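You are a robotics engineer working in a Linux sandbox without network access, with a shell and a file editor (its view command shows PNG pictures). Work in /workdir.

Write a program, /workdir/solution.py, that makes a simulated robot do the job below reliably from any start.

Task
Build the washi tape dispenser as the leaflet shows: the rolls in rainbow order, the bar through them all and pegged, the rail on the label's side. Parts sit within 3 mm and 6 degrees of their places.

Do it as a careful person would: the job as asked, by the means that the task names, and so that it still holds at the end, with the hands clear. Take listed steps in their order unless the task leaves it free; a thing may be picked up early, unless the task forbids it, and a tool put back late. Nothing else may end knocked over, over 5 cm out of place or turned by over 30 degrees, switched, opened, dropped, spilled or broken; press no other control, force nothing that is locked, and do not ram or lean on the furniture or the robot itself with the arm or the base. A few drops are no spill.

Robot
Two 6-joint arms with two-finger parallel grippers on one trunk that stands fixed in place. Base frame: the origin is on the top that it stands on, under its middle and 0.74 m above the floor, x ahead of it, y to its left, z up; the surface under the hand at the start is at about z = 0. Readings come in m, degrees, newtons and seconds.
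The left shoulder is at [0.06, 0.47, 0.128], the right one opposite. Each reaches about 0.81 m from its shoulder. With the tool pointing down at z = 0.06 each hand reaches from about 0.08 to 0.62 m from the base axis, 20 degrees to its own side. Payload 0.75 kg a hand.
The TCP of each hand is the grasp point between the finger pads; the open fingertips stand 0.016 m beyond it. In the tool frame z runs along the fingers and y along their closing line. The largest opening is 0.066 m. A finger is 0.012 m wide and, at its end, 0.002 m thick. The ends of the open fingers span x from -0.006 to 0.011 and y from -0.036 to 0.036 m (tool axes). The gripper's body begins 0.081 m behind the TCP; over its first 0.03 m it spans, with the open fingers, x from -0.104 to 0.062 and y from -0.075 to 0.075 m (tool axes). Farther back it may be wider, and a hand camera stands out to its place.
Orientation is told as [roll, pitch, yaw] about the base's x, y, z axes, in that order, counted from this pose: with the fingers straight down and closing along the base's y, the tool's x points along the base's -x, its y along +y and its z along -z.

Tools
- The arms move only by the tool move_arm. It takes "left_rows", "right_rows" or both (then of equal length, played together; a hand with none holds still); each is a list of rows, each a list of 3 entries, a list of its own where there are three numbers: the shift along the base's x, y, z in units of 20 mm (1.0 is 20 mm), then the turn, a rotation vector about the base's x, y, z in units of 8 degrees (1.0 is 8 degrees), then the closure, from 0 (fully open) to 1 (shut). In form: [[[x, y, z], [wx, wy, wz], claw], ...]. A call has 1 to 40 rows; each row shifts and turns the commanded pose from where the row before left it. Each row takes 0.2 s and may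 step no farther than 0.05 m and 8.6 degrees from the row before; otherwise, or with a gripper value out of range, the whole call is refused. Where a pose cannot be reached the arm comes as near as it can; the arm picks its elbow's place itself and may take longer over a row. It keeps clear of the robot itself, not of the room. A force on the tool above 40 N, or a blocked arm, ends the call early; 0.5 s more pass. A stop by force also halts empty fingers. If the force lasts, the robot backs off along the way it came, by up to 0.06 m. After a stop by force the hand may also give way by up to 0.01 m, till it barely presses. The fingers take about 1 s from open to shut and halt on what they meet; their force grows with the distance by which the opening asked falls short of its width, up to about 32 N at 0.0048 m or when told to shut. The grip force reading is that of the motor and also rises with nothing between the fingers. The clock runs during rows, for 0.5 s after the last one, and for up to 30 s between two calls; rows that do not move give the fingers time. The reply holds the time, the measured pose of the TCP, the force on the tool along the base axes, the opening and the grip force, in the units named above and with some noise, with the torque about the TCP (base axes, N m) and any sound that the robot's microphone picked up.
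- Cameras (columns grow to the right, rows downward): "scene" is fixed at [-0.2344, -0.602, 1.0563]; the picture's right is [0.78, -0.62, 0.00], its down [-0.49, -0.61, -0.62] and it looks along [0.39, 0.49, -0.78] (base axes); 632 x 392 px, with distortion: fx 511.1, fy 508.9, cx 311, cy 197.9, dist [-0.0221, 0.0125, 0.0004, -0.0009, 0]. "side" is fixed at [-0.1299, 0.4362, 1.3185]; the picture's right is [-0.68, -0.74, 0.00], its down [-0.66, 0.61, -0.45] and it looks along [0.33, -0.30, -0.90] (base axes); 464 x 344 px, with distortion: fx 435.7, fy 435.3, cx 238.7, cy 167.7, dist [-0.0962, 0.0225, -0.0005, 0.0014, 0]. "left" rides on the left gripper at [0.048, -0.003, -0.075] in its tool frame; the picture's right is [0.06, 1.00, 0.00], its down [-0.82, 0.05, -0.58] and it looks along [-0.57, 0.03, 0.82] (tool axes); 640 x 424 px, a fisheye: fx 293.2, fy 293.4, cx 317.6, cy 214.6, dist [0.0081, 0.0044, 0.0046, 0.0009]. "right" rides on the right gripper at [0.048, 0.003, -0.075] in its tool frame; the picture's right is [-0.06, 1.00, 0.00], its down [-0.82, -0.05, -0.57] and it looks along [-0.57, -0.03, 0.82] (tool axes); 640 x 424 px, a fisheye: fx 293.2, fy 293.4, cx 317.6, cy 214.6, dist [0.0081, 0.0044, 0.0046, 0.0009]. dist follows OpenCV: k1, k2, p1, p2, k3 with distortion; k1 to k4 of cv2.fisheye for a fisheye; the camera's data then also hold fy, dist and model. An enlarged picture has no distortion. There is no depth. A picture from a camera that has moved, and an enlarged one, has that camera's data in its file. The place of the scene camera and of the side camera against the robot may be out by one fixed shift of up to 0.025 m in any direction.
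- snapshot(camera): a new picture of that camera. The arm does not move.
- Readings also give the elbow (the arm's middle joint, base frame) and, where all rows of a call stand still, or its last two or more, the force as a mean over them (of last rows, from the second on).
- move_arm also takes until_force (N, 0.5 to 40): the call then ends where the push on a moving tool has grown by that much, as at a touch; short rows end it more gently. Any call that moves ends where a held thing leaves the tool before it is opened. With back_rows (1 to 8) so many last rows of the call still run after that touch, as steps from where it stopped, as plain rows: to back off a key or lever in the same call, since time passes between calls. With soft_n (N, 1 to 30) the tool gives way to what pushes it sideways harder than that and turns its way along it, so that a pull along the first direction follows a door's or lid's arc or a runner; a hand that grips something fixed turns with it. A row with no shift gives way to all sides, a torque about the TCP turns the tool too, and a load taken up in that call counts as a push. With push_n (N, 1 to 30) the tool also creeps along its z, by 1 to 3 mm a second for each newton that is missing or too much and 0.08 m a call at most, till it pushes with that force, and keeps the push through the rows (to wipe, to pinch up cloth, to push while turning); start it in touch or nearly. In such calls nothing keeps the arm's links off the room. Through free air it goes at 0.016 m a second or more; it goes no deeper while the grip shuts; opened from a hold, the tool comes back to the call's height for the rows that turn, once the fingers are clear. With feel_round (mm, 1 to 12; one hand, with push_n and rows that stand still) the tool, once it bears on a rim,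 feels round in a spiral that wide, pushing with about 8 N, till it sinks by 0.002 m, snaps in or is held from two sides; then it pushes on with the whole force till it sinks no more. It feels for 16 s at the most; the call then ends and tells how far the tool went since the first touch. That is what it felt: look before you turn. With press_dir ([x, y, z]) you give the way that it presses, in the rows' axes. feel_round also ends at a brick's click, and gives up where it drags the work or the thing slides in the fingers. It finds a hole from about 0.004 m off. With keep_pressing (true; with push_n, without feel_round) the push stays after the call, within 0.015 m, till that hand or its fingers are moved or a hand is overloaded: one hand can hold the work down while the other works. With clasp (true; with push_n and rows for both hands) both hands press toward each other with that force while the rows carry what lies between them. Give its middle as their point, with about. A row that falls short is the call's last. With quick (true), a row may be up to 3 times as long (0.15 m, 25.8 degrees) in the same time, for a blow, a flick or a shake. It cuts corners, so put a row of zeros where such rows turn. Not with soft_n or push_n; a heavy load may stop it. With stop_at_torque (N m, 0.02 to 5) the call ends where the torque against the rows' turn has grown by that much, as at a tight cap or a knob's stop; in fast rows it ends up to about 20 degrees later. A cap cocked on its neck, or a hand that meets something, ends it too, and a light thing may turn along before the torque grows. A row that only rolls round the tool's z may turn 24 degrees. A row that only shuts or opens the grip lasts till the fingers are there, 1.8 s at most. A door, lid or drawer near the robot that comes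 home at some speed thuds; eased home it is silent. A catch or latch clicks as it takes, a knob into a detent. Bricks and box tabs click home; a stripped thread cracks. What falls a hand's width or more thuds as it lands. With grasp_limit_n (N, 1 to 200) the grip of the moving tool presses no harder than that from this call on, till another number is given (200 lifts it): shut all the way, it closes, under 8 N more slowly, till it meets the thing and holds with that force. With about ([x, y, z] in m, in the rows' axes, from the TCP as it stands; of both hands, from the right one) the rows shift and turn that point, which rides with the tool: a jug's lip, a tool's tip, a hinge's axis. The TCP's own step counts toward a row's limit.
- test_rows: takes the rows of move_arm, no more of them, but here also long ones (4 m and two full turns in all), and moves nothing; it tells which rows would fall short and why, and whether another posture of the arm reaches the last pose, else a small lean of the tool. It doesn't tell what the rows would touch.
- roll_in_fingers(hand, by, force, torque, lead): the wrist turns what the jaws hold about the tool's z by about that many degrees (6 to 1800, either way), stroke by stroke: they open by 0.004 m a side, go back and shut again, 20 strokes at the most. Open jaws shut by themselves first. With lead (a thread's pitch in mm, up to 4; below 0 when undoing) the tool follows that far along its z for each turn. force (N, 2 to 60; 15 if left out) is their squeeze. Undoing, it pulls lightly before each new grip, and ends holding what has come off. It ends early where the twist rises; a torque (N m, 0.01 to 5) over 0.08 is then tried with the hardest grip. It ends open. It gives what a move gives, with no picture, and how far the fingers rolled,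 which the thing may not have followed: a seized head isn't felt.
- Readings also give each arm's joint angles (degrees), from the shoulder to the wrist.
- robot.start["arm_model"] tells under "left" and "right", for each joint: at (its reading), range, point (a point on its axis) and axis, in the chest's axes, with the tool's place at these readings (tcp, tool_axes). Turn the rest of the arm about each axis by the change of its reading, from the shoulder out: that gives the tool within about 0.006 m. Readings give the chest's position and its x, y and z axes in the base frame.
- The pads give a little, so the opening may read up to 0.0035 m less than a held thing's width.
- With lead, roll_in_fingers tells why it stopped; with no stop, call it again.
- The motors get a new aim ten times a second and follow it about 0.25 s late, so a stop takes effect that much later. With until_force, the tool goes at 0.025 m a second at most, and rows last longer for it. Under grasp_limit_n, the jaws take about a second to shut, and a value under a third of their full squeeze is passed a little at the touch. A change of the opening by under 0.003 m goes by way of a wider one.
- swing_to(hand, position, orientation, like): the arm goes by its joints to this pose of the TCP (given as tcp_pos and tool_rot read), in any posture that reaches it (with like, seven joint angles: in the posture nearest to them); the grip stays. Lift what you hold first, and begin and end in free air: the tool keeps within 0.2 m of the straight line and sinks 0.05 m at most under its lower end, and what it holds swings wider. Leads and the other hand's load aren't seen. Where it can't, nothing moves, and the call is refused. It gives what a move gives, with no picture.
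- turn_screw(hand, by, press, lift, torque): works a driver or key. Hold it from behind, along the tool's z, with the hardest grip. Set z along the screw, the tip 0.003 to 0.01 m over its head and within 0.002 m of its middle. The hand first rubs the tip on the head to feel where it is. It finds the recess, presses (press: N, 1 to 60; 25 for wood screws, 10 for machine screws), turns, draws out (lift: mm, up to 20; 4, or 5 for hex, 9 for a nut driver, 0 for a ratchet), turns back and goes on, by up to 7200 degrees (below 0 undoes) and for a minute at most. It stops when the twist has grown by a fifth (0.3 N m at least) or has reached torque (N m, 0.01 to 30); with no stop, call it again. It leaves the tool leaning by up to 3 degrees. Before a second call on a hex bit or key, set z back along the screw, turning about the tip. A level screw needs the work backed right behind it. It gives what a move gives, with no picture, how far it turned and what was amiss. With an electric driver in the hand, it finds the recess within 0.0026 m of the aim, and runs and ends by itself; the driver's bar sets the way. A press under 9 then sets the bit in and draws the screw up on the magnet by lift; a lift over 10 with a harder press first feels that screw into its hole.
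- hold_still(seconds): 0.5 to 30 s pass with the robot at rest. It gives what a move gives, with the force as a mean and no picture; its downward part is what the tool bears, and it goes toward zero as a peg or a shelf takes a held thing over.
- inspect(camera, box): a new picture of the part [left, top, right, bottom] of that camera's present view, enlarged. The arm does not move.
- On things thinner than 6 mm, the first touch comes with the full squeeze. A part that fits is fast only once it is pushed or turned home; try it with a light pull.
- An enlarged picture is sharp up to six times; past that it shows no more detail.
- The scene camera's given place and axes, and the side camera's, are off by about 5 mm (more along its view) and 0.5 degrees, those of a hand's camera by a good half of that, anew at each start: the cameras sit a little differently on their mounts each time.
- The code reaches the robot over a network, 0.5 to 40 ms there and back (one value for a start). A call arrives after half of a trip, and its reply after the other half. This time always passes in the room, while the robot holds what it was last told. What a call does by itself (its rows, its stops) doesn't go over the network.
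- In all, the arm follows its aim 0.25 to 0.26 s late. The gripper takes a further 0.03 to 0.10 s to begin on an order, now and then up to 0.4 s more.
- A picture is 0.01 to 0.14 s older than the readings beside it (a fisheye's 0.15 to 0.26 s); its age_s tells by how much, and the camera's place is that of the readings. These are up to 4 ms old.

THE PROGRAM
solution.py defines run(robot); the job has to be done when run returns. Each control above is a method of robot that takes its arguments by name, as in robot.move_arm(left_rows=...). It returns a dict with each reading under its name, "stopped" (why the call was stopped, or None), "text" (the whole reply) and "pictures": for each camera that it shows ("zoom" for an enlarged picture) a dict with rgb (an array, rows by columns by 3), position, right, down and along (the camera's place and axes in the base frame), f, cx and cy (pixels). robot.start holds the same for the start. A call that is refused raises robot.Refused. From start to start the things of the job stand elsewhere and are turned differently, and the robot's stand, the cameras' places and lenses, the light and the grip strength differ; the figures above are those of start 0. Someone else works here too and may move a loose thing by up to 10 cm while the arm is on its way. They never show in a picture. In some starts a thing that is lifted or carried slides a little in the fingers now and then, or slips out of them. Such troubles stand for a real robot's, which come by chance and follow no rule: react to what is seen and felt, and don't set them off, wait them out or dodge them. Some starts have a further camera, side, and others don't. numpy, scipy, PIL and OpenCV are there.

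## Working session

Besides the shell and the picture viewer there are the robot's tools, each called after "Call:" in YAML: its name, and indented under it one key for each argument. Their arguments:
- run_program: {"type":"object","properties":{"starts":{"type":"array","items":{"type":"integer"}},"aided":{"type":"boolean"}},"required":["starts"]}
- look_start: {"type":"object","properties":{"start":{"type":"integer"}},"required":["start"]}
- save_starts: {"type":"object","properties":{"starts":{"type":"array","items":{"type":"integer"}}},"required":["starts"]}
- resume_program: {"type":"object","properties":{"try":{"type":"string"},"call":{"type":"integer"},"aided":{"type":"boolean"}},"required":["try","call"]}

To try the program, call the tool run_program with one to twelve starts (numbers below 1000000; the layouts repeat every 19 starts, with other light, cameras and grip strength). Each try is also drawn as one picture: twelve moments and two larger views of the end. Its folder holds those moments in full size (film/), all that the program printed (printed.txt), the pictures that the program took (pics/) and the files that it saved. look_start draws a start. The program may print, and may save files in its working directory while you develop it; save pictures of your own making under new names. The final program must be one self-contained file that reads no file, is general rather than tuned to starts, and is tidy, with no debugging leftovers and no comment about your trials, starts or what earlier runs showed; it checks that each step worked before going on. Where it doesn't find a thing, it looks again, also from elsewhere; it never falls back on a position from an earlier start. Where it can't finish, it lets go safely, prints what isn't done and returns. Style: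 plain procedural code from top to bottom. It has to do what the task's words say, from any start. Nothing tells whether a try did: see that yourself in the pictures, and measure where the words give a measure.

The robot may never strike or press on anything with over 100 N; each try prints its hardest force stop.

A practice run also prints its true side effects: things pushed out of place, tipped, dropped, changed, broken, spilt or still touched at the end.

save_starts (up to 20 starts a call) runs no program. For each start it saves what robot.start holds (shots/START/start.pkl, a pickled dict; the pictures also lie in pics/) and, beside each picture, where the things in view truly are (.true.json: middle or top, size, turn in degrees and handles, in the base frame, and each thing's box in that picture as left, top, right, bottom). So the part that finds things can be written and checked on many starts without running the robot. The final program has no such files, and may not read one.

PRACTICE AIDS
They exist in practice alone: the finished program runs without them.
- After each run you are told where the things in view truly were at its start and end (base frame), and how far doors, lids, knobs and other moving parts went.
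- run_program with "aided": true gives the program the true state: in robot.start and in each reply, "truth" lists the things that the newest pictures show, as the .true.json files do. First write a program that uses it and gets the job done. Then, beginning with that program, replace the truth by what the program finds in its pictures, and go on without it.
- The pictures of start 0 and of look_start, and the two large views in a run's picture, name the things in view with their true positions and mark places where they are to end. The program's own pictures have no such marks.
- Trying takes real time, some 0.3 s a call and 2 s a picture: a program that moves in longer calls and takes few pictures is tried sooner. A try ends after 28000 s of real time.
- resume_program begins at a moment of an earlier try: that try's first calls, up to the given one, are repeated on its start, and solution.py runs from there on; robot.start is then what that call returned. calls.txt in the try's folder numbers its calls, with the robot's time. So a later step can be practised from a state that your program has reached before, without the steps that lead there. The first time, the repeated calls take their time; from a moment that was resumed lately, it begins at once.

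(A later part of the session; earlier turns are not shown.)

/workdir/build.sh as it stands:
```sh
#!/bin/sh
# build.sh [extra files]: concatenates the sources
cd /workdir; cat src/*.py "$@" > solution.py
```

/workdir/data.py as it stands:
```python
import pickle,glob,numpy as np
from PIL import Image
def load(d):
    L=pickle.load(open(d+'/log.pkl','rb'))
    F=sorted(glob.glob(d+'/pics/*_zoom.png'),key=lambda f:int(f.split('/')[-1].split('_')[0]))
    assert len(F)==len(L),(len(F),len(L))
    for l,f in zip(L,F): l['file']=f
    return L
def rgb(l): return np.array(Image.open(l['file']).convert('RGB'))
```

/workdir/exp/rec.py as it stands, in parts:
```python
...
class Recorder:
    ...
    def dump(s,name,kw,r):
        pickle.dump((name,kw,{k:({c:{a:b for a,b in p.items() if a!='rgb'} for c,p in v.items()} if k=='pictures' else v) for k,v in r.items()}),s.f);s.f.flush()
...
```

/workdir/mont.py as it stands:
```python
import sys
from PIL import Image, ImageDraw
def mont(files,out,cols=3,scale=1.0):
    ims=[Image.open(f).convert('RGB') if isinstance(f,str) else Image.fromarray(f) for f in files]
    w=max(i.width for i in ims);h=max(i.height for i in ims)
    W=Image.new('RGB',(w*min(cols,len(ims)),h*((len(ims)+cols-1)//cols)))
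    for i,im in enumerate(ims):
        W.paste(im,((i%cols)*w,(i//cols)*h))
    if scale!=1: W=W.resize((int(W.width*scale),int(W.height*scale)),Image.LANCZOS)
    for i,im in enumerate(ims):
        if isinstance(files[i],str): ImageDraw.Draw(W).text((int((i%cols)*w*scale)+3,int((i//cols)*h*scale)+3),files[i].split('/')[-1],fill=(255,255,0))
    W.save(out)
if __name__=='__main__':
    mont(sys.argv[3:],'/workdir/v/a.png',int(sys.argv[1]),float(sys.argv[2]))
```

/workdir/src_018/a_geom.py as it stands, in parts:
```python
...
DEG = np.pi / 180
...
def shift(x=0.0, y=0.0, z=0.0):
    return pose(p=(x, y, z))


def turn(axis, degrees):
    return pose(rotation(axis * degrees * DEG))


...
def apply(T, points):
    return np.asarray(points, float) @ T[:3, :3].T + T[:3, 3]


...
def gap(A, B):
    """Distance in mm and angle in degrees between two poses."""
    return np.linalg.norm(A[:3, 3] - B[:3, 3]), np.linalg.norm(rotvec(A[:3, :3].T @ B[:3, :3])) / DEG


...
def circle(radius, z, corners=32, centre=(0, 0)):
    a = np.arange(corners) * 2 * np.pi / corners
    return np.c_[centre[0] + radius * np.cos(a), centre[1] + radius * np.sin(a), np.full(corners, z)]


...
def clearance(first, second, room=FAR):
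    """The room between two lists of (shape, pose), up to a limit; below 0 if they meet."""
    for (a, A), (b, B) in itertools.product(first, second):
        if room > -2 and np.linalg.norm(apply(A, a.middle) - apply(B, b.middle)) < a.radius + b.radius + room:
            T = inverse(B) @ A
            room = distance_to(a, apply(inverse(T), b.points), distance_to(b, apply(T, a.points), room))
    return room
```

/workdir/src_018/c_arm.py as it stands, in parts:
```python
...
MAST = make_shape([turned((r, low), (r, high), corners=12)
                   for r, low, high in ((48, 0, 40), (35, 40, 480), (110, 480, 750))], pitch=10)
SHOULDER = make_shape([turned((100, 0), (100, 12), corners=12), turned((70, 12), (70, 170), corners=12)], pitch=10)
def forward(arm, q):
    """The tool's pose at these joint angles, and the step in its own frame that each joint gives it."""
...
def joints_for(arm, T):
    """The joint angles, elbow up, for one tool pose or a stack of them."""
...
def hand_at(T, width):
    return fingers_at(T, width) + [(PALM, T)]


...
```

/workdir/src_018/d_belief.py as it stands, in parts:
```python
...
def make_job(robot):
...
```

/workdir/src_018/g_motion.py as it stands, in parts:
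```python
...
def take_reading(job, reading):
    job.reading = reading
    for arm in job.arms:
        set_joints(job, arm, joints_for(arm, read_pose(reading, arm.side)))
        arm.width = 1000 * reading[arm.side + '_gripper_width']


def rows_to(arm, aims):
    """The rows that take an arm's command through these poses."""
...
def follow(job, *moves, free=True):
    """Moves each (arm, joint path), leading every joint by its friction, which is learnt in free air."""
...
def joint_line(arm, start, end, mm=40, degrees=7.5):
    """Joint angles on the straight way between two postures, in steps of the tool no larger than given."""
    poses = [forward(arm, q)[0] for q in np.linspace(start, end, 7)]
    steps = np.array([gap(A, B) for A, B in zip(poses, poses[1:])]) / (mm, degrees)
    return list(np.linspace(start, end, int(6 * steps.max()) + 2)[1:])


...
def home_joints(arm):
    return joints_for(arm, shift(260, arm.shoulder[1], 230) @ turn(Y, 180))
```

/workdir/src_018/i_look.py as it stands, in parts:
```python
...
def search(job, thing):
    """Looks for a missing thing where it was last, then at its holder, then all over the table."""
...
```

```bash
cd /workdir && cat > t2.py <<'EOF'
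from dev import *
import re
import matplotlib
EOF
./py t2.py 2>&1 | tail -1; cat > t2.py <<'EOF'
from dev import *
import re
B=[];OK=[]
for s in (42,43):
    data,sh=pickle.load(open(f'runs/019_start{s}/probe.pkl','rb'))
    for n,path,text in data:
        arm=Record(shoulder=sh[n]);m=re.search(r'\(row (\d+): the arm would meet the robot.s body; short by ([\d.]+) m and ([\d.]+)',text)
        if m:
            k=int(m[1])-1;d=1000*float(m[2])
            if k==0: continue
            A,C=forward(arm,path[k-1])[0],forward(arm,path[k])[0];f=np.clip(1-d/gap(A,C)[0],0,1)
            q=path[k-1]+f*(path[k]-path[k-1]);B.append((n,q,forward(arm,q)[0],sh[n]));OK+=[(n,x,forward(arm,x)[0],sh[n]) for x in path[:k]]
        else: OK+=[(n,x,forward(arm,x)[0],sh[n]) for x in path]
pickle.dump((B,OK),open('v/bound.pkl','wb'))
if __name__=='__main__':
    ims=[]
    for back in (0,-40,-80,-120):
        im=np.full((500,500,3),255,np.uint8)
        for L,col in ((OK,(0,170,0)),(B,(255,0,0))):
            for n,q,T,sh in L:
                p=apply(T,(0,0,back))-[*sh[:2],0]
                if abs(p[1])<250: cv2.circle(im,(int(p[0]*1.2+150),int(250-p[1]*1.2*(1 if n==0 else -1))),2 if L is B else 1,col,-1)
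        cv2.circle(im,(150,250),120,(0,0,0),1)
        im2=np.full((380,500,3),255,np.uint8)
        for L,col in ((OK,(0,170,0)),(B,(255,0,0))):
            for n,q,T,sh in L:
                p=apply(T,(0,0,back))-[*sh[:2],0]
                if abs(p[1])<250: cv2.circle(im2,(int(np.hypot(*p[:2])*1.5),int(370-p[2]*1.5)),2 if L is B else 1,col,-1)
        for r in range(0,301,50): cv2.line(im2,(int(r*1.5),0),(int(r*1.5),380),(190,190,190));cv2.line(im2,(0,370-int(r*1.5)),(500,370-int(r*1.5)),(190,190,190))
        ims.append(np.vstack([im,im2]))
    Image.fromarray(np.hstack(ims[:3])).save('v/a.png')
    print(len(B),sum(abs(T[1,3])<220 for n,q,T,sh in B))
EOF
./py t2.py
```

```text
ModuleNotFoundError: No module named 'matplotlib'
371 15
```

View /workdir/v/a.png

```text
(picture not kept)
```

```bash
cd /workdir && cat > t3.py <<'EOF'
from dev import *
from scipy.optimize import least_squares
B,OK=pickle.load(open('v/bound.pkl','rb'))
def arr(L,near=True):
    L=[l for l in L if (abs(l[2][1,3])>220)==near]
    return np.array([shift(-sh[0],-sh[1])@T if near else T for n,q,T,sh in L]),np.array([l[1] for l in L])
TB,QB=arr(B);TO,QO=arr(OK)
def dist(x,T,kind):
    out=[]
    for k in np.linspace(0,1,9) if 'caps' in kind else [0]:
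        p=T[:,:3,3]+T[:,:3,:3]@(x[:3]-[0,0,k*x[9]])
        if 'box' in kind: d=np.c_[np.abs(p[:,0]-x[3])-x[4],np.abs(p[:,1])-x[5],p[:,2]-x[6]]
        else: d=np.c_[np.hypot(p[:,0]-x[3],p[:,1])-x[4],p[:,2]-x[6]]
        out.append(np.linalg.norm(np.maximum(d,0),axis=1)-x[7])
    return np.min(out,0)
for kind in ('box','cyl','box caps','cyl caps'):
    r=least_squares(lambda x:np.r_[dist(x,TB,kind),np.minimum(dist(x,TO,kind),0)],[0,0,-40,0,80,80,60,80,0,80],loss='soft_l1',f_scale=2)
    d=dist(r.x,TB,kind);print(kind,r.x,np.percentile(d,[0,5,25,50,75,95,100]),dist(r.x,TO,kind).min())
TM,QM=arr(B,False)
for T in TM: print(apply(T,(0,0,-40)),T[:3,2],round(clearance(hand_at(T,66),[(MAST,shift())],100),1))
EOF
./py t3.py
```

```text
box [   -3.68     0.06   -57.12 -6719.26  6750.43    27.59    51.88   136.22     0.      80.  ] [-35.91 -14.47  -1.23   5.72  11.88  21.88  40.96] -31.439019039584622
cyl [  -4.83    0.11  -62.01    6.54   75.51 4247.74   89.75   85.63    0.     80.  ] [-30.45 -15.79  -1.15   4.54  10.46  20.08  43.39] -27.62995288390269
box caps [  -3.97    0.37  -55.61 -194.14  228.7    30.83   55.02  130.33    0.    138.44] [-35.81 -14.13  -1.37   5.71  11.98  21.51  41.18] -31.471535818160874
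cyl caps [ -4.94   0.59 -58.7    7.84  82.25 101.54  95.12  75.02   0.    83.74] [-30.14 -14.83  -1.24   4.22  10.37  20.94  44.01] -25.88063152911056
[ 39.82 -71.29 136.58] [ 0.2   0.11 -0.97] -14.0
[ 28.56 -71.16 150.25] [ 0.32 -0.29 -0.9 ] -34.4
[ 92.76 -38.09 137.94] [ 0.74  0.23 -0.63] -8.5
[ 58.1  -49.13  84.6 ] [-0.16 -0.31 -0.94] -6.4
[ 67.46 -71.48 105.4 ] [ 0.11 -0.3  -0.95] -7.7
[102.52  41.49  60.5 ] [ 0.15 -0.28 -0.95] 0.1
[ 85.46 -44.52  63.32] [-0.3   0.7  -0.65] 6.2
[ 44.97 -96.1  150.44] [ 0.01 -0.66 -0.75] -3.0
[ 62.21 -57.46  78.98] [-0.01  0.2  -0.98] 6.6
[  59.16 -108.03  148.05] [ 0.7 -0.4 -0.6] -6.2
[ 90.06   2.21 115.59] [-0.66  0.32 -0.67] -6.1
[ 79.67 -30.22 101.68] [-0.08  0.01 -1.  ] 6.2
[ 56.66 102.54 213.44] [ 0.54  0.4  -0.75] -27.5
[126.08  25.96 160.6 ] [ 0.49 -0.28 -0.83] -31.3
[ 93.51 -65.13 170.6 ] [ 0.63 -0.38 -0.68] -30.1
```

```bash
cd /workdir && cat > t3.py <<'EOF'
from dev import *
from scipy.optimize import least_squares
B,OK=pickle.load(open('v/bound.pkl','rb'))
def arr(L,near=True):
    L=[l for l in L if (abs(l[2][1,3])>220)==near]
    return np.array([turn(Z,-q[0]/DEG)@shift(-sh[0],-sh[1])@T for n,q,T,sh in L]),np.array([l[1] for l in L])
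TB,QB=arr(B);TO,QO=arr(OK)
def plot(fx,fy,xr,yr):
    im=np.full((420,480,3),255,np.uint8)
    for T,Q,col,r in((TO,QO,(0,170,0),1),(TB,QB,(255,0,0),2)):
        for x,y in zip(fx(T,Q),fy(T,Q)): cv2.circle(im,(int((x-xr[0])/(xr[1]-xr[0])*480),int(420-(y-yr[0])/(yr[1]-yr[0])*420)),r,col,-1)
    cv2.putText(im,f'{xr} {yr}',(5,15),0,.5,(0,0,0));return im
D=lambda b:(lambda T,Q:np.linalg.norm(T[:,:3,3]-b*T[:,:3,2]-(0,0,128),axis=1))
ims=[plot(lambda T,Q:Q[:,4]*np.cos(Q[:,3])/DEG,lambda T,Q:Q[:,2]/DEG,(0,120),(100,160)),
 plot(lambda T,Q:Q[:,5]/DEG,D(50),(-180,180),(80,240)),plot(lambda T,Q:Q[:,0]/DEG,D(50),(-180,180),(80,240)),
 plot(lambda T,Q:Q[:,1]/DEG,D(50),(-60,30),(80,240)),plot(lambda T,Q:Q[:,4]*np.cos(Q[:,3])/DEG,D(50),(0,120),(80,240)),plot(lambda T,Q:Q[:,1]/DEG,lambda T,Q:Q[:,2]/DEG,(-60,30),(100,160))]
Image.fromarray(np.vstack([np.hstack(ims[:3]),np.hstack(ims[3:])])).save('v/a.png')
EOF
./py t3.py
```

```text
(no output)
```

View /workdir/v/a.png

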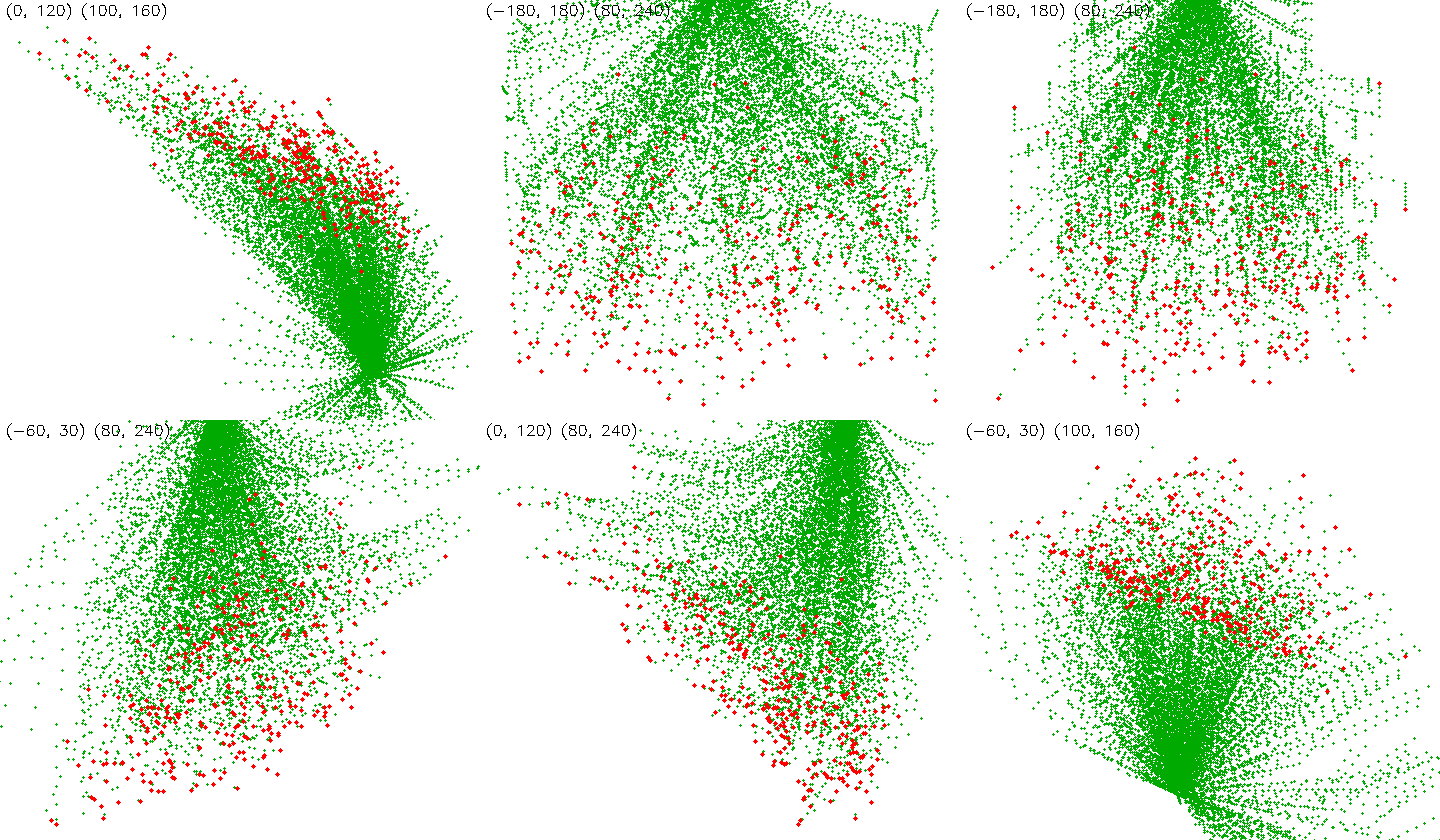

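```bash
cd /workdir && cat > t3.py <<'EOF'
from dev import *
from scipy.optimize import least_squares
B,OK=pickle.load(open('v/bound.pkl','rb'))
def arr(L,near=True):
    L=[l for l in L if (abs(l[2][1,3])>220)==near and l[1][2]>118*DEG]
    return np.array([shift(-sh[0],-sh[1])@T for n,q,T,sh in L]),np.array([l[1] for l in L])
TB,QB=arr(B);TO,QO=arr(OK);TO=TO[::2];QO=QO[::2]
G=np.array([g for g in itertools.product(np.linspace(0,1,4),np.linspace(-1,1,7),(0,1))if g[0] in(0,1) or abs(g[1])==1])
def dist(x,T,Q,kind):
    P=np.c_[x[0]+G[:,0]*(x[1]-x[0]),G[:,1]*x[2],x[3]-G[:,2]*x[9]]
    if 'turn' in kind: T=np.array([turn(Z,-q[0]/DEG) for q in Q])@T
    p=T[:,None,:3,3]+np.einsum('nij,kj->nki',T[:,:3,:3],P)
    if 'box' in kind: d=np.stack([np.abs(p[...,0]-x[8])-x[4],np.abs(p[...,1])-x[5],p[...,2]-x[6]],-1)
    else: d=np.stack([np.hypot(p[...,0]-x[8],p[...,1])-x[4],p[...,2]-x[6]],-1)
    return (np.linalg.norm(np.maximum(d,0),axis=-1)+np.minimum(d.max(-1),0)).min(1)-x[7]
for kind in ('box','cyl'):
  for x0 in([-20,20,70,-80,80,80,100,20,0,30],[-40,50,60,-40,80,80,80,20,0,80]):
    r=least_squares(lambda x:np.r_[dist(x,TB,QB,kind),np.minimum(dist(x,TO,QO,kind),0)],x0,loss='soft_l1',f_scale=2,max_nfev=40,x_scale=10)
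    d=dist(r.x,TB,QB,kind);print(kind,r.x,np.percentile(d,[0,5,25,50,75,95,100]),dist(r.x,TO,QO,kind).min())
c=np.array([clearance(hand_at(T,66),[(SHOULDER,shift())],100) for T in TB]);print(np.percentile(c,[0,5,25,50,75,95,100]))
EOF
./py t3.py
```

```text
box [ -1.3   -1.65  26.74 -38.68 123.22  34.25  56.88 105.94 -84.3   50.61] [-25.26 -11.44  -3.68   1.55   8.    21.26  62.85] -21.60853160044242
box [ -1.64  -1.43  26.57 -38.1   62.22  35.97  57.26 103.93 -21.69  44.63] [-25.6  -11.01  -3.66   1.48   8.17  22.11  62.31] -21.967355629821526
cyl [ -0.94  -0.94  29.41 -38.46  95.36  80.   101.86  39.94   4.94  44.75] [-22.3  -12.4   -2.96   1.25   6.66  25.9   66.54] -16.657444743941255
cyl [ -0.21  -0.21  27.19 -35.14  91.16  80.    92.2   47.49   4.42  49.15] [-20.29 -11.57  -2.86   1.17   6.75  23.88  66.86] -16.888027838180847
[-27.12 -11.74  -3.89   6.36  17.09  29.09  39.93]
```

```bash
cd /workdir && cat > exp/probe2.py <<'EOF'


import pickle,re
def run(robot):
    job=make_job(robot);out=open('log.txt','w');np.set_printoptions(precision=1,suppress=True,linewidth=200)
    def say(*a): print(*a,file=out,flush=True)
    a=job.arms[0]
    for b in job.arms: follow(job,(b,joint_line(b,b.q,home_joints(b))),free=False)
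    take_reading(job,robot.swing_to(hand='left',position=[.33,.47,.15],orientation=[0,0,0],like=list(job.reading['left_joint angles'])));a.aim=shift(330,470,150)@turn(Y,180)
    for bearing,roll,lean,claw in [(0,0,0,0),(0,30,0,0),(0,60,0,0),(0,90,0,0),(0,120,0,0),(0,160,0,0),(0,0,0,1),(0,90,0,1),(-45,0,0,0),(-90,0,0,0),(45,0,0,0),(0,0,25,0),(0,0,-20,0),(0,90,25,0),(0,90,-20,0),(0,160,-20,0)]:
        res=[];a.claw=claw
        for z in range(10,141,10):
            poses=[shift(60,470)@turn(Z,bearing)@shift(r,0,z)@turn(Y,180+lean)@turn(Z,roll) for r in range(250,60,-12)]
            keep=a.aim;rows=rows_to(a,[forward(a,q)[0] for q in joint_line(a,a.q,joints_for(a,poses[0]),48,8.4)]+poses[1:]);a.aim=keep
            n=len(rows);text=robot.test_rows(left_rows=rows[:40])['text']
            m=re.search(r'\(row (\d+): ([^;]*); short by ([\d.]+) m and ([\d.]+)',text)
            res.append('%4d%s'%(250-12*(int(m[1])-1-(n-len(poses)))+1000*float(m[3]),' ' if 'body' in m[2] else '?') if m else '   - ')
        say('%4d %4d %4d %d'%(bearing,roll,lean,claw),*res)
    a.claw=0
    say(robot.test_rows(left_rows=[[[-9,0,-5],[0,0,0],0],[[9,0,5],[0,0,0],0]])['text'])
    say(robot.test_rows(left_rows=[[[-9,0,-5],[0,0,0],0]])['text'])
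    say(robot.test_rows(left_rows=[[[0,0,-5],[0,0,18],0]]))
EOF
./build.sh exp/probe2.py
```

```text
(no output)
```

Call:
run_program:
  starts: [43]
  aided: true

```text
start 43: the program ran to its end; ended at 8 s after 230 calls; force stops 0; side effects: none; picture: runs/020_start43/film.png
truly, at the start (base frame, m): dispenser base middle [0.226, 0.023, 0.015], turned -160.0 degrees; dotted tape roll middle [0.189, 0.238, 0.029], turned -179.0 degrees; dotted tape roll middle [0.185, 0.388, 0.029], turned -179.0 degrees; dotted tape roll middle [0.191, 0.138, 0.029], turned -179.0 degrees; dotted tape roll middle [0.188, 0.288, 0.029], turned -179.0 degrees; dotted tape roll middle [0.19, 0.188, 0.029], turned -179.0 degrees; dotted tape roll middle [0.186, 0.338, 0.029], turned -179.0 degrees; end cheek middle [0.391, 0.241, 0.035], turned -81.0 degrees; lock peg middle [0.344, -0.065, 0.006], turned -73.0 degrees; end cheek middle [0.4, 0.187, 0.035], turned -81.0 degrees; lock peg middle [0.288, 0.423, 0.006], turned 41.0 degrees; spindle bar middle [0.106, -0.198, 0.018], turned -116.0 degrees; notched rail middle [0.153, -0.221, 0.016], turned -116.0 degrees; parts holder middle [0.403, 0.167, 0.011], turned -81.0 degrees; leaflet middle [0.593, 0.095, 0.133], turned -96.0 degrees; roll holder middle [0.187, 0.263, 0.007], turned -89.0 degrees
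truly, at the end (base frame, m): dispenser base middle [0.226, 0.023, 0.015], turned -160.0 degrees; dotted tape roll middle [0.189, 0.238, 0.029], turned -179.0 degrees; dotted tape roll middle [0.185, 0.388, 0.029], turned -179.0 degrees; dotted tape roll middle [0.191, 0.138, 0.029], turned -179.0 degrees; dotted tape roll middle [0.188, 0.288, 0.029], turned -179.0 degrees; dotted tape roll middle [0.19, 0.188, 0.029], turned -179.0 degrees; dotted tape roll middle [0.186, 0.338, 0.029], turned -179.0 degrees; end cheek middle [0.391, 0.241, 0.035], turned -81.0 degrees; lock peg middle [0.344, -0.065, 0.006], turned -73.0 degrees; end cheek middle [0.4, 0.187, 0.035], turned -81.0 degrees; lock peg middle [0.288, 0.423, 0.006], turned 41.0 degrees; spindle bar middle [0.106, -0.198, 0.018], turned -116.0 degrees; notched rail middle [0.153, -0.221, 0.016], turned -116.0 degrees; roll holder middle [0.187, 0.263, 0.007], turned -89.0 degrees; parts holder middle [0.403, 0.167, 0.011], turned -81.0 degrees; bar rest middle [0.129, -0.209, 0.007], turned -116.0 degrees
```

```bash
cd /workdir && cat runs/020_start43/log.txt
```

```text
   0    0    0 0  165   137   137   136   128   127   126   124   123   121    73     -     -     - 
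   0   30    0 0  165   163   163   160   152   149   145   142   137   134    94    91    82     - 
   0   60    0 0  179   172   172   169   167   162   157   153   147   140   103   100    93     - 
   0   90    0 0  186   173   173   172   166   164   160   153   150   146   103   100    92     - 
   0  120    0 0  185   174   174   172   169   165   159   154   148   142    98    94    88     - 
   0  160    0 0  166   158   154   153   148   145   139   134   131   128    77     -     -     - 
   0    0    0 1  165   137   137   136   128   127   126   124   123   121    73     -     -     - 
   0   90    0 1  186   173   173   172   166   164   160   153   150   146   103   100    92     - 
 -45    0    0 0  172   139   139   135   131   129   128   126   125   123     -     -     -     - 
 -90    0    0 0  165   136   136   134   128   125   124   122   121   119     -     -     -     - 
  45    0    0 0  172   140   140   137   130   130   128   127   125   124    73     -     -     - 
   0    0   25 0  117   119   123   126   128   128   128   128   128   117    79     -     -     - 
   0    0  -20 0  196   196   195   154   151   139   133   127   119   116    79     -     -     - 
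   0   90   25 0  149   149   149   149   149   149   149   149   106   104    98    83     -     - 
   0   90  -20 0  215   215   212   207   190   184   178   171   160   148   139   104    94    82 
   0  160  -20 0  252   247   227   205   196   185   166   163   161   154   147   131   105     - 
left hand would fall short: row 1 (row 1: the arm would meet the robot's body; short by 0.041 m and 0.0 degrees; another posture of the arm reaches the last pose)
left hand would fall short: row 1 (row 1: the arm would meet the robot's body; short by 0.041 m and 0.0 degrees; no clear posture reaches the last pose from here)
{'stopped': None, 'text': 'every row is in reach', 'every row is in reach': '', 'truth': [{'name': 'dispenser base', 'centre': [0.226, 0.023, 0.015], 'size': [0.17, 0.08, 0.03], 'yaw': -160.0, 'tilt': 0, 'foot_top_z': [0.0, 0.03]}, {'name': 'dotted tape roll', 'centre': [0.189, 0.238, 0.029], 'size': [0.042, 0.042, 0.015], 'yaw': -179.0, 'tilt': 90, 'foot_top_z': [0.007, 0.051]}, {'name': 'dotted tape roll', 'centre': [0.185, 0.388, 0.029], 'size': [0.042, 0.042, 0.015], 'yaw': -179.0, 'tilt': 90, 'foot_top_z': [0.007, 0.051]}, {'name': 'dotted tape roll', 'centre': [0.191, 0.138, 0.029], 'size': [0.042, 0.042, 0.015], 'yaw': -179.0, 'tilt': 90, 'foot_top_z': [0.007, 0.051]}, {'name': 'dotted tape roll', 'centre': [0.188, 0.288, 0.029], 'size': [0.042, 0.042, 0.015], 'yaw': -179.0, 'tilt': 90, 'foot_top_z': [0.007, 0.051]}, {'name': 'dotted tape roll', 'centre': [0.19, 0.188, 0.029], 'size': [0.042, 0.042, 0.015], 'yaw': -179.0, 'tilt': 90, 'foot_top_z': [0.007, 0.051]}, {'name': 'dotted tape roll', 'centre': [0.186, 0.338, 0.029], 'size': [0.042, 0.042, 0.015], 'yaw': -179.0, 'tilt': 90, 'foot_top_z': [0.007, 0.051]}, {'name': 'end cheek', 'centre': [0.391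, 0.241, 0.035], 'size': [0.008, 0.06, 0.058], 'yaw': -81.0, 'tilt': 0, 'foot_top_z': [0.006, 0.064]}, {'name': 'lock peg', 'centre': [0.344, -0.065, 0.006], 'size': [0.013, 0.013, 0.027], 'yaw': -73.0, 'tilt': 90, 'foot_top_z': [-0.001, 0.014]}, {'name': 'end cheek', 'centre': [0.4, 0.187, 0.035], 'size': [0.008, 0.06, 0.058], 'yaw': -81.0, 'tilt': 0, 'foot_top_z': [0.006, 0.064]}, {'name': 'lock peg', 'centre': [0.288, 0.423, 0.006], 'size': [0.013, 0.013, 0.027], 'yaw': 41.0, 'tilt': 90, 'foot_top_z': [-0.001, 0.014]}, {'name': 'spindle bar', 'centre': [0.106, -0.198, 0.018], 'size': [0.182, 0.012, 0.008], 'yaw': -116.0, 'tilt': 0, 'foot_top_z': [0.014, 0.022]}, {'name': 'notched rail', 'centre': [0.153, -0.221, 0.016], 'size': [0.16, 0.004, 0.02], 'yaw': -116.0, 'tilt': 0, 'foot_top_z': [0.006, 0.026]}, {'name': 'roll holder', 'centre': [0.187, 0.263, 0.007], 'size': [0.3, 0.06, 0.014], 'yaw': -89.0, 'tilt': 0, 'foot_top_z': [0.0, 0.014]}, {'name': 'parts holder', 'centre': [0.403, 0.167, 0.011], 'size': [0.21, 0.07, 0.022], 'yaw': -81.0, 'tilt': 0, 'foot_top_z': [0.0, 0.022]}, {'name': 'bar rest', 'centre': [0.129, -0.209, 0.007], 'size': [0.14, 0.09, 0.014], 'yaw': -116.0, 'tilt': 0, 'foot_top_z': [0.0, 0.014]}], 'pictures': {}}
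```

```bash
cd /workdir && cat src/j_skill.py; cat t_plan.py
```

```text
# ---------------------------------------------------------------- taking, handing over and fitting parts

GROPES = [(0, 0), (0, 0), (0, -1), (0, 1), (1, 0), (-1, 0), (0, -2), (0, 0)]


def level_spin(job, thing):
    """Gives a round thing that lies on its side a level y axis, so that its grips close level."""
    T = world(thing)
    if thing.is_round and abs(T[2, 2]) < 0.98:
        turn_over(job, thing, turn(Z, np.arctan2(T[2, 1], T[2, 0]) / DEG))


def sight(job, arm, thing, neighbours=False):
    """Corrects the pose of a thing before the fingers by a new view; says whether it showed."""
    views = views_of(job, [arm], apply(world(arm.tool), 40 * Z), 90 if neighbours else 70)
    shown = any(map(is_good, tracks(job, views, thing)))
    for each in found_things(job) if shown and neighbours else []:
        if each is not thing and clearance([(each.shape, world(each))], [(thing.shape, world(thing))], 45) < 45:
            tracks(job, views, each)
    return shown


def in_fingers(job, arm, thing, grip):
    """Enters a thing as held; the fingers have pressed it square to their closing line."""
    off = step_of(inverse(world(arm.tool) @ PADS) @ world(thing) @ grip.T @ PADS) * [1, 0, 1, 0, 1, 0]
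    pads = world(arm.tool) @ PADS
    put_frame(job, thing, arm.tool, pads @ nudge(off) @ inverse(grip.T @ PADS))
    loosen(job, thing, doubt_in(pads, thing, (1.5, 0.4, 1.5), (2.5, 3, 1.5)))
    arm.held, arm.grip = thing, grip


def holds(arm):
    return abs(arm.width + 1 - arm.grip.width) < min(4.5, 0.6 * arm.grip.width)


def take_hold(job, arm, thing, grip):
    """Closes a hand on a thing that lies somewhere or that the other hand offers."""
    def goal(back=0.0):
        return world(thing) @ grip.T @ shift(z=-back)

    points = apply(inverse(grip.T @ PADS), thing.shape.points)
    near, offered = 14 - points[np.abs(points[:, 0]) < 15, 2].min(), other_arm(job, arm).held
    arm.claw = 0.0
    travel(job, arm, joints_to(arm, goal(STANDOFF)))
    for back in (near, 1.5):
        if not sight(job, arm, thing, neighbours=back == near and not offered):
            if offered:
                thing.known = False
                raise Setback(f'the {arm.side} hand does not see the {thing.name}')
            lose(job, thing)
        if not offered and clearance(fingers_at(goal(), opening_for(grip)), obstacles(job, thing)) < -1.8:
            raise Setback(f'there is no room for that grip on the {thing.name}')
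        arm.way_out, arm.claw = goal(STANDOFF), 1 - opening_for(grip) / OPENING
        if back < near:
            settle(job, arm, goal(near), goal(near)[:3, 3], 3, 2.5)
        slide(job, arm, goal(back))
    settle(job, arm, goal(), apply(goal(), PADS[:3, 3]), 0.8 if grip.width < 14 else 1.2, 1.5)
    set_fingers(job, arm, 0)
    arm.grip = grip
    if not holds(arm):
        thing.known, thing.astray = False, thing.is_part
        raise Setback(f'the {arm.side} hand missed the {thing.name}')
    in_fingers(job, arm, thing, grip)


def back_out(job, arm):
    goal, arm.way_out = arm.way_out, None
    if goal is not None:
        slide(job, arm, goal)


def let_go(job, arm):
    """Opens a hand just enough and draws it back."""
    arm.held, arm.way_out = None, world(arm.tool) @ shift(z=-STANDOFF)
    set_fingers(job, arm, opening_for(arm.grip))
    back_out(job, arm)


def check_hold(job, arm):
    """Sees how a part lies in a hand, for it may have slid or, if it is long, swung. Says whether it showed."""
    part, views = arm.held, views_of(job, [arm], apply(world(arm.tool), 40 * Z), 70)
    if not holds(arm):
        raise Setback(f'the {part.name} is not in the {arm.side} hand')
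    before, fits = saved_belief(job), tracks(job, views, part)
    most, best = sum(fit.support * is_good(fit) for fit in fits), saved_belief(job)
    for swing in range(-70, 71, 14) if fits and most < 0.72 and part.shape.radius > 35 else []:
        restore_belief(job, before)
        part.T = PADS @ turn(Y, swing) @ inverse(PADS) @ part.T
        for fit in tracks(job, views, part):
            if is_good(fit) and fit.support > max(most, 0.78) and fit.length > part.shape.radius:
                most, best = fit.support, saved_belief(job)
    restore_belief(job, best)
    return most > 0.68


def pick_up(job, step):
    """Lifts a part from where it lies; one that is already threaded is only taken hold of."""
    part, threaded = step.part, is_threaded(step)
    level_spin(job, part)
    if threaded:
        arm, grip = first_grip(job, part, np.zeros((1, 1, 1)), along_base(step, -step.way * short_of(step)))
    else:
        arm, grip = first_grip(job, part, grip_values(job, step), Z * LIFT)
    go_home(job, other_arm(job, arm))
    take_hold(job, arm, part, grip)
    arm.way_out = None if threaded else shift(z=LIFT) @ world(arm.tool)
    back_out(job, arm)


def present_grip(arm):
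    return Record(T=inverse(arm.held.T), width=arm.grip.width, cost=0)


def put_down(job, arm):
    part, T = arm.held, resting_place(job, arm)
    go_home(job, other_arm(job, arm))
    travel(job, arm, joints_to(arm, shift(z=LIFT) @ T @ inverse(part.T)))
    slide(job, arm, T @ inverse(part.T), free=False)
    miss_thing(job, part)
    let_go(job, arm)


def hand_over(job, step, giver):
    """Passes a part to the other hand; if that would lead nowhere, lays it down to be taken anew."""
    taker = other_arm(job, giver)
    offer = (job, step.part, giver, present_grip(giver), grip_values(job, step)[:2])
    plan = next_handover(*offer) or next_handover(*offer, room=1)
    if plan is None:
        put_down(job, giver)
        return
    go_home(job, taker)
    travel(job, giver, plan[1])
    check_hold(job, giver)
    take_hold(job, taker, step.part, plan[0])
    let_go(job, giver)


def seat_of(step):
    """A part's seat in the room. Where it goes into loose parts, the seat follows their marks."""
    T = world(step.base) @ step.part.seat
    marks = [apply(world(thing), point) for thing, point in step.marks]
    if marks:
        T = pose(rotation(np.cross(T[:3, 0], unit(marks[-1] - marks[0]))) @ T[:3, :3], np.mean(marks, 0))
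    return T


def along_base(step, vector):
    return world(step.base)[:3, :3] @ vector


def tool_for(step, out, aside=0 * X):
    """The tool pose that has the held part so many mm short of its seat, with its leading end set aside.
    A part that goes in level is carried a little high; far through its first opening, it is swung about that."""
    place = step.way * out + 1.3 * Z * (1 - step.way[2])
    T = shift(*along_base(step, place)) @ seat_of(step) @ inverse(step.part.T)
    depth, pivot = step.gates[0] - out, mouth_of(step, step.gates[0])
    if depth < 40:
        return shift(*along_base(step, aside)) @ T
    return pose(rotation(along_base(step, np.cross(aside, step.way)) / depth), pivot) @ shift(*-pivot) @ T


def is_in_place(step, leeway=2.6):
    off = off_seat(step)
    along = abs(step.part.seat[:3, :3] @ off[:3] @ step.way)
    return along < leeway and np.linalg.norm(off[:3]) < 2.8 and np.linalg.norm(off[3:]) < 5.5 * DEG and short_of(step) < 3.2


def mouth_of(step, out):
    """Where the part's leading end is when the part is so far short of its seat."""
    return seat_of(step)[:3, 3] + along_base(step, step.way * (out - step.nose))


def nearest_same(step):
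    """Of the turns that leave a part alike, the one that brings its axes nearest to its seat's."""
    T = inverse(seat_of(step)) @ world(step.part)
    return max(step.part.same, key=lambda same: np.trace(T @ same))


def off_seat(step):
    """The step from a part's seat to where it is; a round part's spin doesn't count."""
    off = step_of(inverse(seat_of(step)) @ world(step.part) @ nearest_same(step))
    return off * (1, 1, 1, 1, 1, not step.part.is_round)


def short_of(step):
    """How far a part has still to go along its way in, at the corner that lags most."""
    off = off_seat(step)
    return ((off[:3] + np.cross(off[3:], step.part.shape.points)) @ step.part.seat[:3, :3].T @ step.way).max()


def is_threaded(step):
    """Whether a part that goes in level is so far in that it would lie there by itself."""
    off = step.part.seat[:3, :3] @ off_seat(step)[:3]
    return not step.way[2] and np.linalg.norm(off[1:]) < 12 and abs(off[0]) < step.gates[0] - step.nose


def watch(job, step, arms):
    """Corrects the poses of a part and of what it goes into by new views.
    For each arm, says whether it saw the part as believed: True, False, or None if it can't tell."""
    views = views_of(job, arms, mouth_of(step, step.gates[0] + 12), 80 + 15 * len(step.marks[1:]))
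    follow_base(job, views, step.base)
    if arms[0].held:
        loosen(job, step.part, doubt_in(world(arms[0].tool) @ PADS, step.part, 0, (0, 2, 0)))
    return [next((bool(is_good(fit)) for fit in tracks(job, [view], step.part)), None) for view in views]


def post_watcher(job, step, arms):
    """Brings the idle hand to a new place from which its camera sees the part go in, and adds it to the arms."""
    tools = [tool_for(step, out) for out in np.linspace(0, step.start, 5)] + [tool_for(step, 0) @ shift(z=-STANDOFF)]
    points = apply(tool_for(step, step.gates[0] + 5) @ step.part.T, step.part.shape.points)
    points = points[np.linalg.norm(points - mouth_of(step, step.gates[0]), axis=1) < 45]
    points = [points[::len(points) // 24 + 1], *(apply(world(thing), at) + circle(5, 4, 12) for thing, at in step.marks)]
    busy = [body for T in tools for body in body_of(arms[0], joints_to(arms[0], T))[:4]]
    screens = [body for out in (step.gates[-1] + 5, step.gates[-1] - 9) for body in hand_at(tool_for(step, out), arms[0].width)]
    point = viewpoint(job, free_arms(job), np.vstack(points), [along_base(step, side) for side in step.sides], 150,
                      step.eyes[-2:], busy, screens)
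    if point is not None:
        travel(job, point.arm, point.q)
        step.eyes.append(world(point.arm.camera)[:3, 3])
        arms[1:] = [point.arm]


def keep_in_sight(job, step, arms, choosy=True):
    """Watches the held part; if it doesn't show, or if being choosy it doesn't to the idle hand, looks from elsewhere."""
    seen = watch(job, step, arms)
    if not any(seen) or choosy and not seen[-1]:
        post_watcher(job, step, arms)
        firm, seen = check_hold(job, arms[0]), watch(job, step, arms)
        if not (firm and seen[0] or seen[-1]):
            step.part.known = False
            raise Setback(f'the {step.part.name} does not show in the hand')


def line_up(job, step, arms, out, aside):
    """Holds the part still and in line, so far short of its seat."""
    for first in (True, False):
        keep_in_sight(job, step, arms, first)
        mouth = mouth_of(step, max(out, step.gates[0]))
        if not settle(job, arms[0], tool_for(step, out, aside), mouth, step.mm, step.degrees):
            break


def across(step, a, b):
    """A vector across the way in, in the base's axes."""
    return np.roll((0, a, b), np.argmax(np.abs(step.way)))


def wiggle(job, step, arm, out, aside):
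    """Keeps pushing and circles about the line, so that a part that hangs on a rim slips in.
    The circles are set against the way in which the push has bent the arm aside."""
    part, tools = step.part, []
    bent = (world(part) - tool_for(step, out, aside) @ part.T)[:3, 3] @ world(step.base)[:3, :3]
    aside = aside - np.clip(0.8 * bent, -3, 3) * across(step, 1, 1)
    for t in np.linspace(0, np.pi, 37):
        a, b, twist = np.sin(t) * np.multiply(step.sway, (np.cos(12 * t), np.sin(12 * t), np.sin(7 * t)))
        tools.append(tool_for(step, out, aside + across(step, a, b)) @ part.T @ turn(Z, twist) @ inverse(part.T))
    follow(job, (arm, [joints_to(arm, T) for T in tools]), free=False)


def gives_way(job, step, arms, out, aside):
    """Pushes the part on, to so far short of its seat; says whether it went along."""
    slide(job, arms[0], tool_for(step, out, aside), 4, free=False)
    for again in (False, True):
        if again or short_of(step) > out + 5:
            wiggle(job, step, arms[0], out, aside)
        seen = watch(job, step, arms)
        if (any(seen) or False not in seen) and short_of(step) < out + 5.3:
            return True
    return False


def pass_gate(job, step, arms, gate):
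    """Guides the part's leading end through an opening, and home after the last one. Where it meets the rim,
    tries again, a little aside and watched from elsewhere."""
    pushes = [out for out in [gate - 9] if out > step.end + 4] + [step.end] * (gate == step.gates[-1])
    for attempt, grope in enumerate(GROPES):
        aside = step.grope * across(step, *grope)
        slide(job, arms[0], tool_for(step, gate + 5, aside), 6, free=not attempt)
        if attempt in (1, 7) and not is_threaded(step):
            post_watcher(job, step, arms)
        line_up(job, step, arms, gate + 5, aside)
        if all(gives_way(job, step, arms, out, aside) for out in pushes) or is_threaded(step) and short_of(step) < gate - 12:
            return
    raise Setback(f'the {step.part.name} does not go in')


def set_out(job, step, arms):
    """Carries a part to where its way in begins."""
    arm = arms[0]
    above = joints_to(arm, np.array([shift(z=z) @ tool_for(step, step.start) for z in (25, 12, 0)]))
    travel(job, arm, above[np.argmin(np.minimum(posture_costs(above) + (0, 5, 10), (99, 98, 97)))])
    post_watcher(job, step, arms)
    keep_in_sight(job, step, arms, choosy=False)
    slide(job, arm, tool_for(step, step.start))
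    arm.way_out = tool_for(step, step.start)
    settle(job, arm, arm.way_out, mouth_of(step, step.start), step.mm + 1, step.degrees + 1)


def leave(job, step, arm, T):
    """Lets go of a part on the base, where it is to come to rest at the pose T."""
    put_frame(job, step.part, step.base, T)
    loosen(job, step.part, spread(1.5, np.degrees(1.2 / step.part.shape.radius)))
    let_go(job, arm)


def fit_in(job, step, arm):
    """Carries a part to its place, guides it in and lets go. A threaded part is never drawn back."""
    arms = [arm]
    go_home(job, other_arm(job, arm))
    try:
        (post_watcher if is_threaded(step) else set_out)(job, step, arms)
        for gate in step.gates:
            if short_of(step) > gate - 6:
                pass_gate(job, step, arms, gate)
        if is_threaded(step):
            settle(job, arm, tool_for(step, 0), world(arm.tool)[:3, 3], (0.7, 0.7, 2), 2)
    except Setback:
        if is_threaded(step):
            step.part.known = True
            leave(job, step, arm, world(step.part))
        raise
    step.part.known = False
    leave(job, step, arm, shift(*along_base(step, step.way * short_of(step) * is_threaded(step))) @ seat_of(step))
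    step.part.known = any(watch(job, step, arms)) and (is_in_place(step) or is_threaded(step))


def carry_on(job, step, arm):
    """Takes a held part one move nearer to its place: in, to the other hand or back onto the table."""
    part = step.part
    if not is_threaded(step):
        if not check_hold(job, arm) and not part.known:
            return put_down(job, arm)
        options = cheapest(placing_costs(job, step, [present_grip(arm)])[:, arm.number], 1)
        if not options:
            return hand_over(job, step, arm)
        step.way = step.ways[options[0][0]]
        turn_over(job, part, inverse(part.same[options[0][1]]))
    return fit_in(job, step, arm)


def mount(job, step):
    """Does one step of the leaflet, from whatever state its part is in."""
    part = step.part
    for attempt in range(0 if part.seated else 8):
        get_to_know(job, step.base)
        if len(free_arms(job)) == 2:
            get_to_know(job, part)
            turn_over(job, part, nearest_same(step))
            if is_in_place(step, 2.6 if step.way[2] else 1.1 + 0.25 * attempt):
                put_frame(job, part, step.base, seat_of(step))
                loosen(job, part, part.play)
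                part.seated = True
                break
            pick_up(job, step)
        carry_on(job, step, next(arm for arm in job.arms if arm.held))
    if not part.seated:
        raise Setback(f'no hand gets the {part.name} in')


def recover(job):
    """After a setback: sees what the hands still hold and takes them out of the way."""
    for arm in job.arms:
        if arm.held and not holds(arm):
            miss_thing(job, arm.held)
            arm.held = None
        if not arm.held and arm.claw == 1:
            set_fingers(job, arm, max(arm.width + 8, opening_for(arm.grip)))
        back_out(job, arm)
    for arm in sorted(job.arms, key=lambda arm: bool(arm.held)):
        go_home(job, arm)
from dev import *
def sur(n):
    import os
    d=f'runs/013_start{n}';job,V=survey_job(d)
    if os.path.exists(d+'/st.pkl'): unsnap(job,pickle.load(open(d+'/st.pkl','rb')))
    else:
        for v in V[16:20:2]: take_reading(job,v.reading);seat_camera(job,v)
        S=V[:16];find_leaflet(job,S);review(job,S);find_leaflet(job,S)
        b=job.things['base'];T=world(b)
        if abs(wrap(np.arctan2(T[1,0],T[0,0])-truth_of(job.truth.values(),b)[0]['yaw']*DEG))>1: turn_over(job,b,turn(Z,180))
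        pickle.dump(snap(job),open(d+'/st.pkl','wb'))
        for th in job.things.values():
            t,e=truth_of(job.truth.values(),th)
            if not th.found or t is None or np.abs(e).max()>15: print('  BAD',th.name,th.found,e)
        print('  leaflet',job.fixtures['leaflet'][1][:2,3],[t['centre'] for t in job.truth.values() if t['name']=='leaflet'])
    return job
if __name__=='__main__':
  for n in sys.argv[1:]:
    print(n);job=sur(n)
    t0=time.time();S=steps_of(job);b=job.things['base']
    if not suits(job,S,b.T):
        a,g,P=base_shift(job,S);print('  shift',a.side,s6(step_of(inverse(P[0])@P[-1])),round(time.time()-t0));b.T=P[-1]
    for st in S:
        t0=time.time();p=st.part;level_spin(job,p);v=grip_values(job,st);o=p.name.replace('first ','1').replace('second ','2')[:4]+':'
        try:
            a,g=first_grip(job,p,v,Z*LIFT)
            for k in range(3):
                o+=a.side[0].upper()+('%.0f'%(np.arccos(-(world(p)@g.T)[2,2])/DEG) if k==0 else '')
                c=placing_costs(job,st,[g])[:,a.number].min()
                if np.isfinite(c): o+='(%.1f)'%c+'!'*bool(p.name=='bar' and g.cost>0);break
                g,q=next_handover(job,p,a,g,v[:2]);a=other_arm(job,a)
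        except Setback as e: o+='NONE'+str(v.min(2)[0])
        print(o+'/%.0fs'%(time.time()-t0),end=' ');put_frame(job,p,job.things['base'],seat_of(st))
    print()
```

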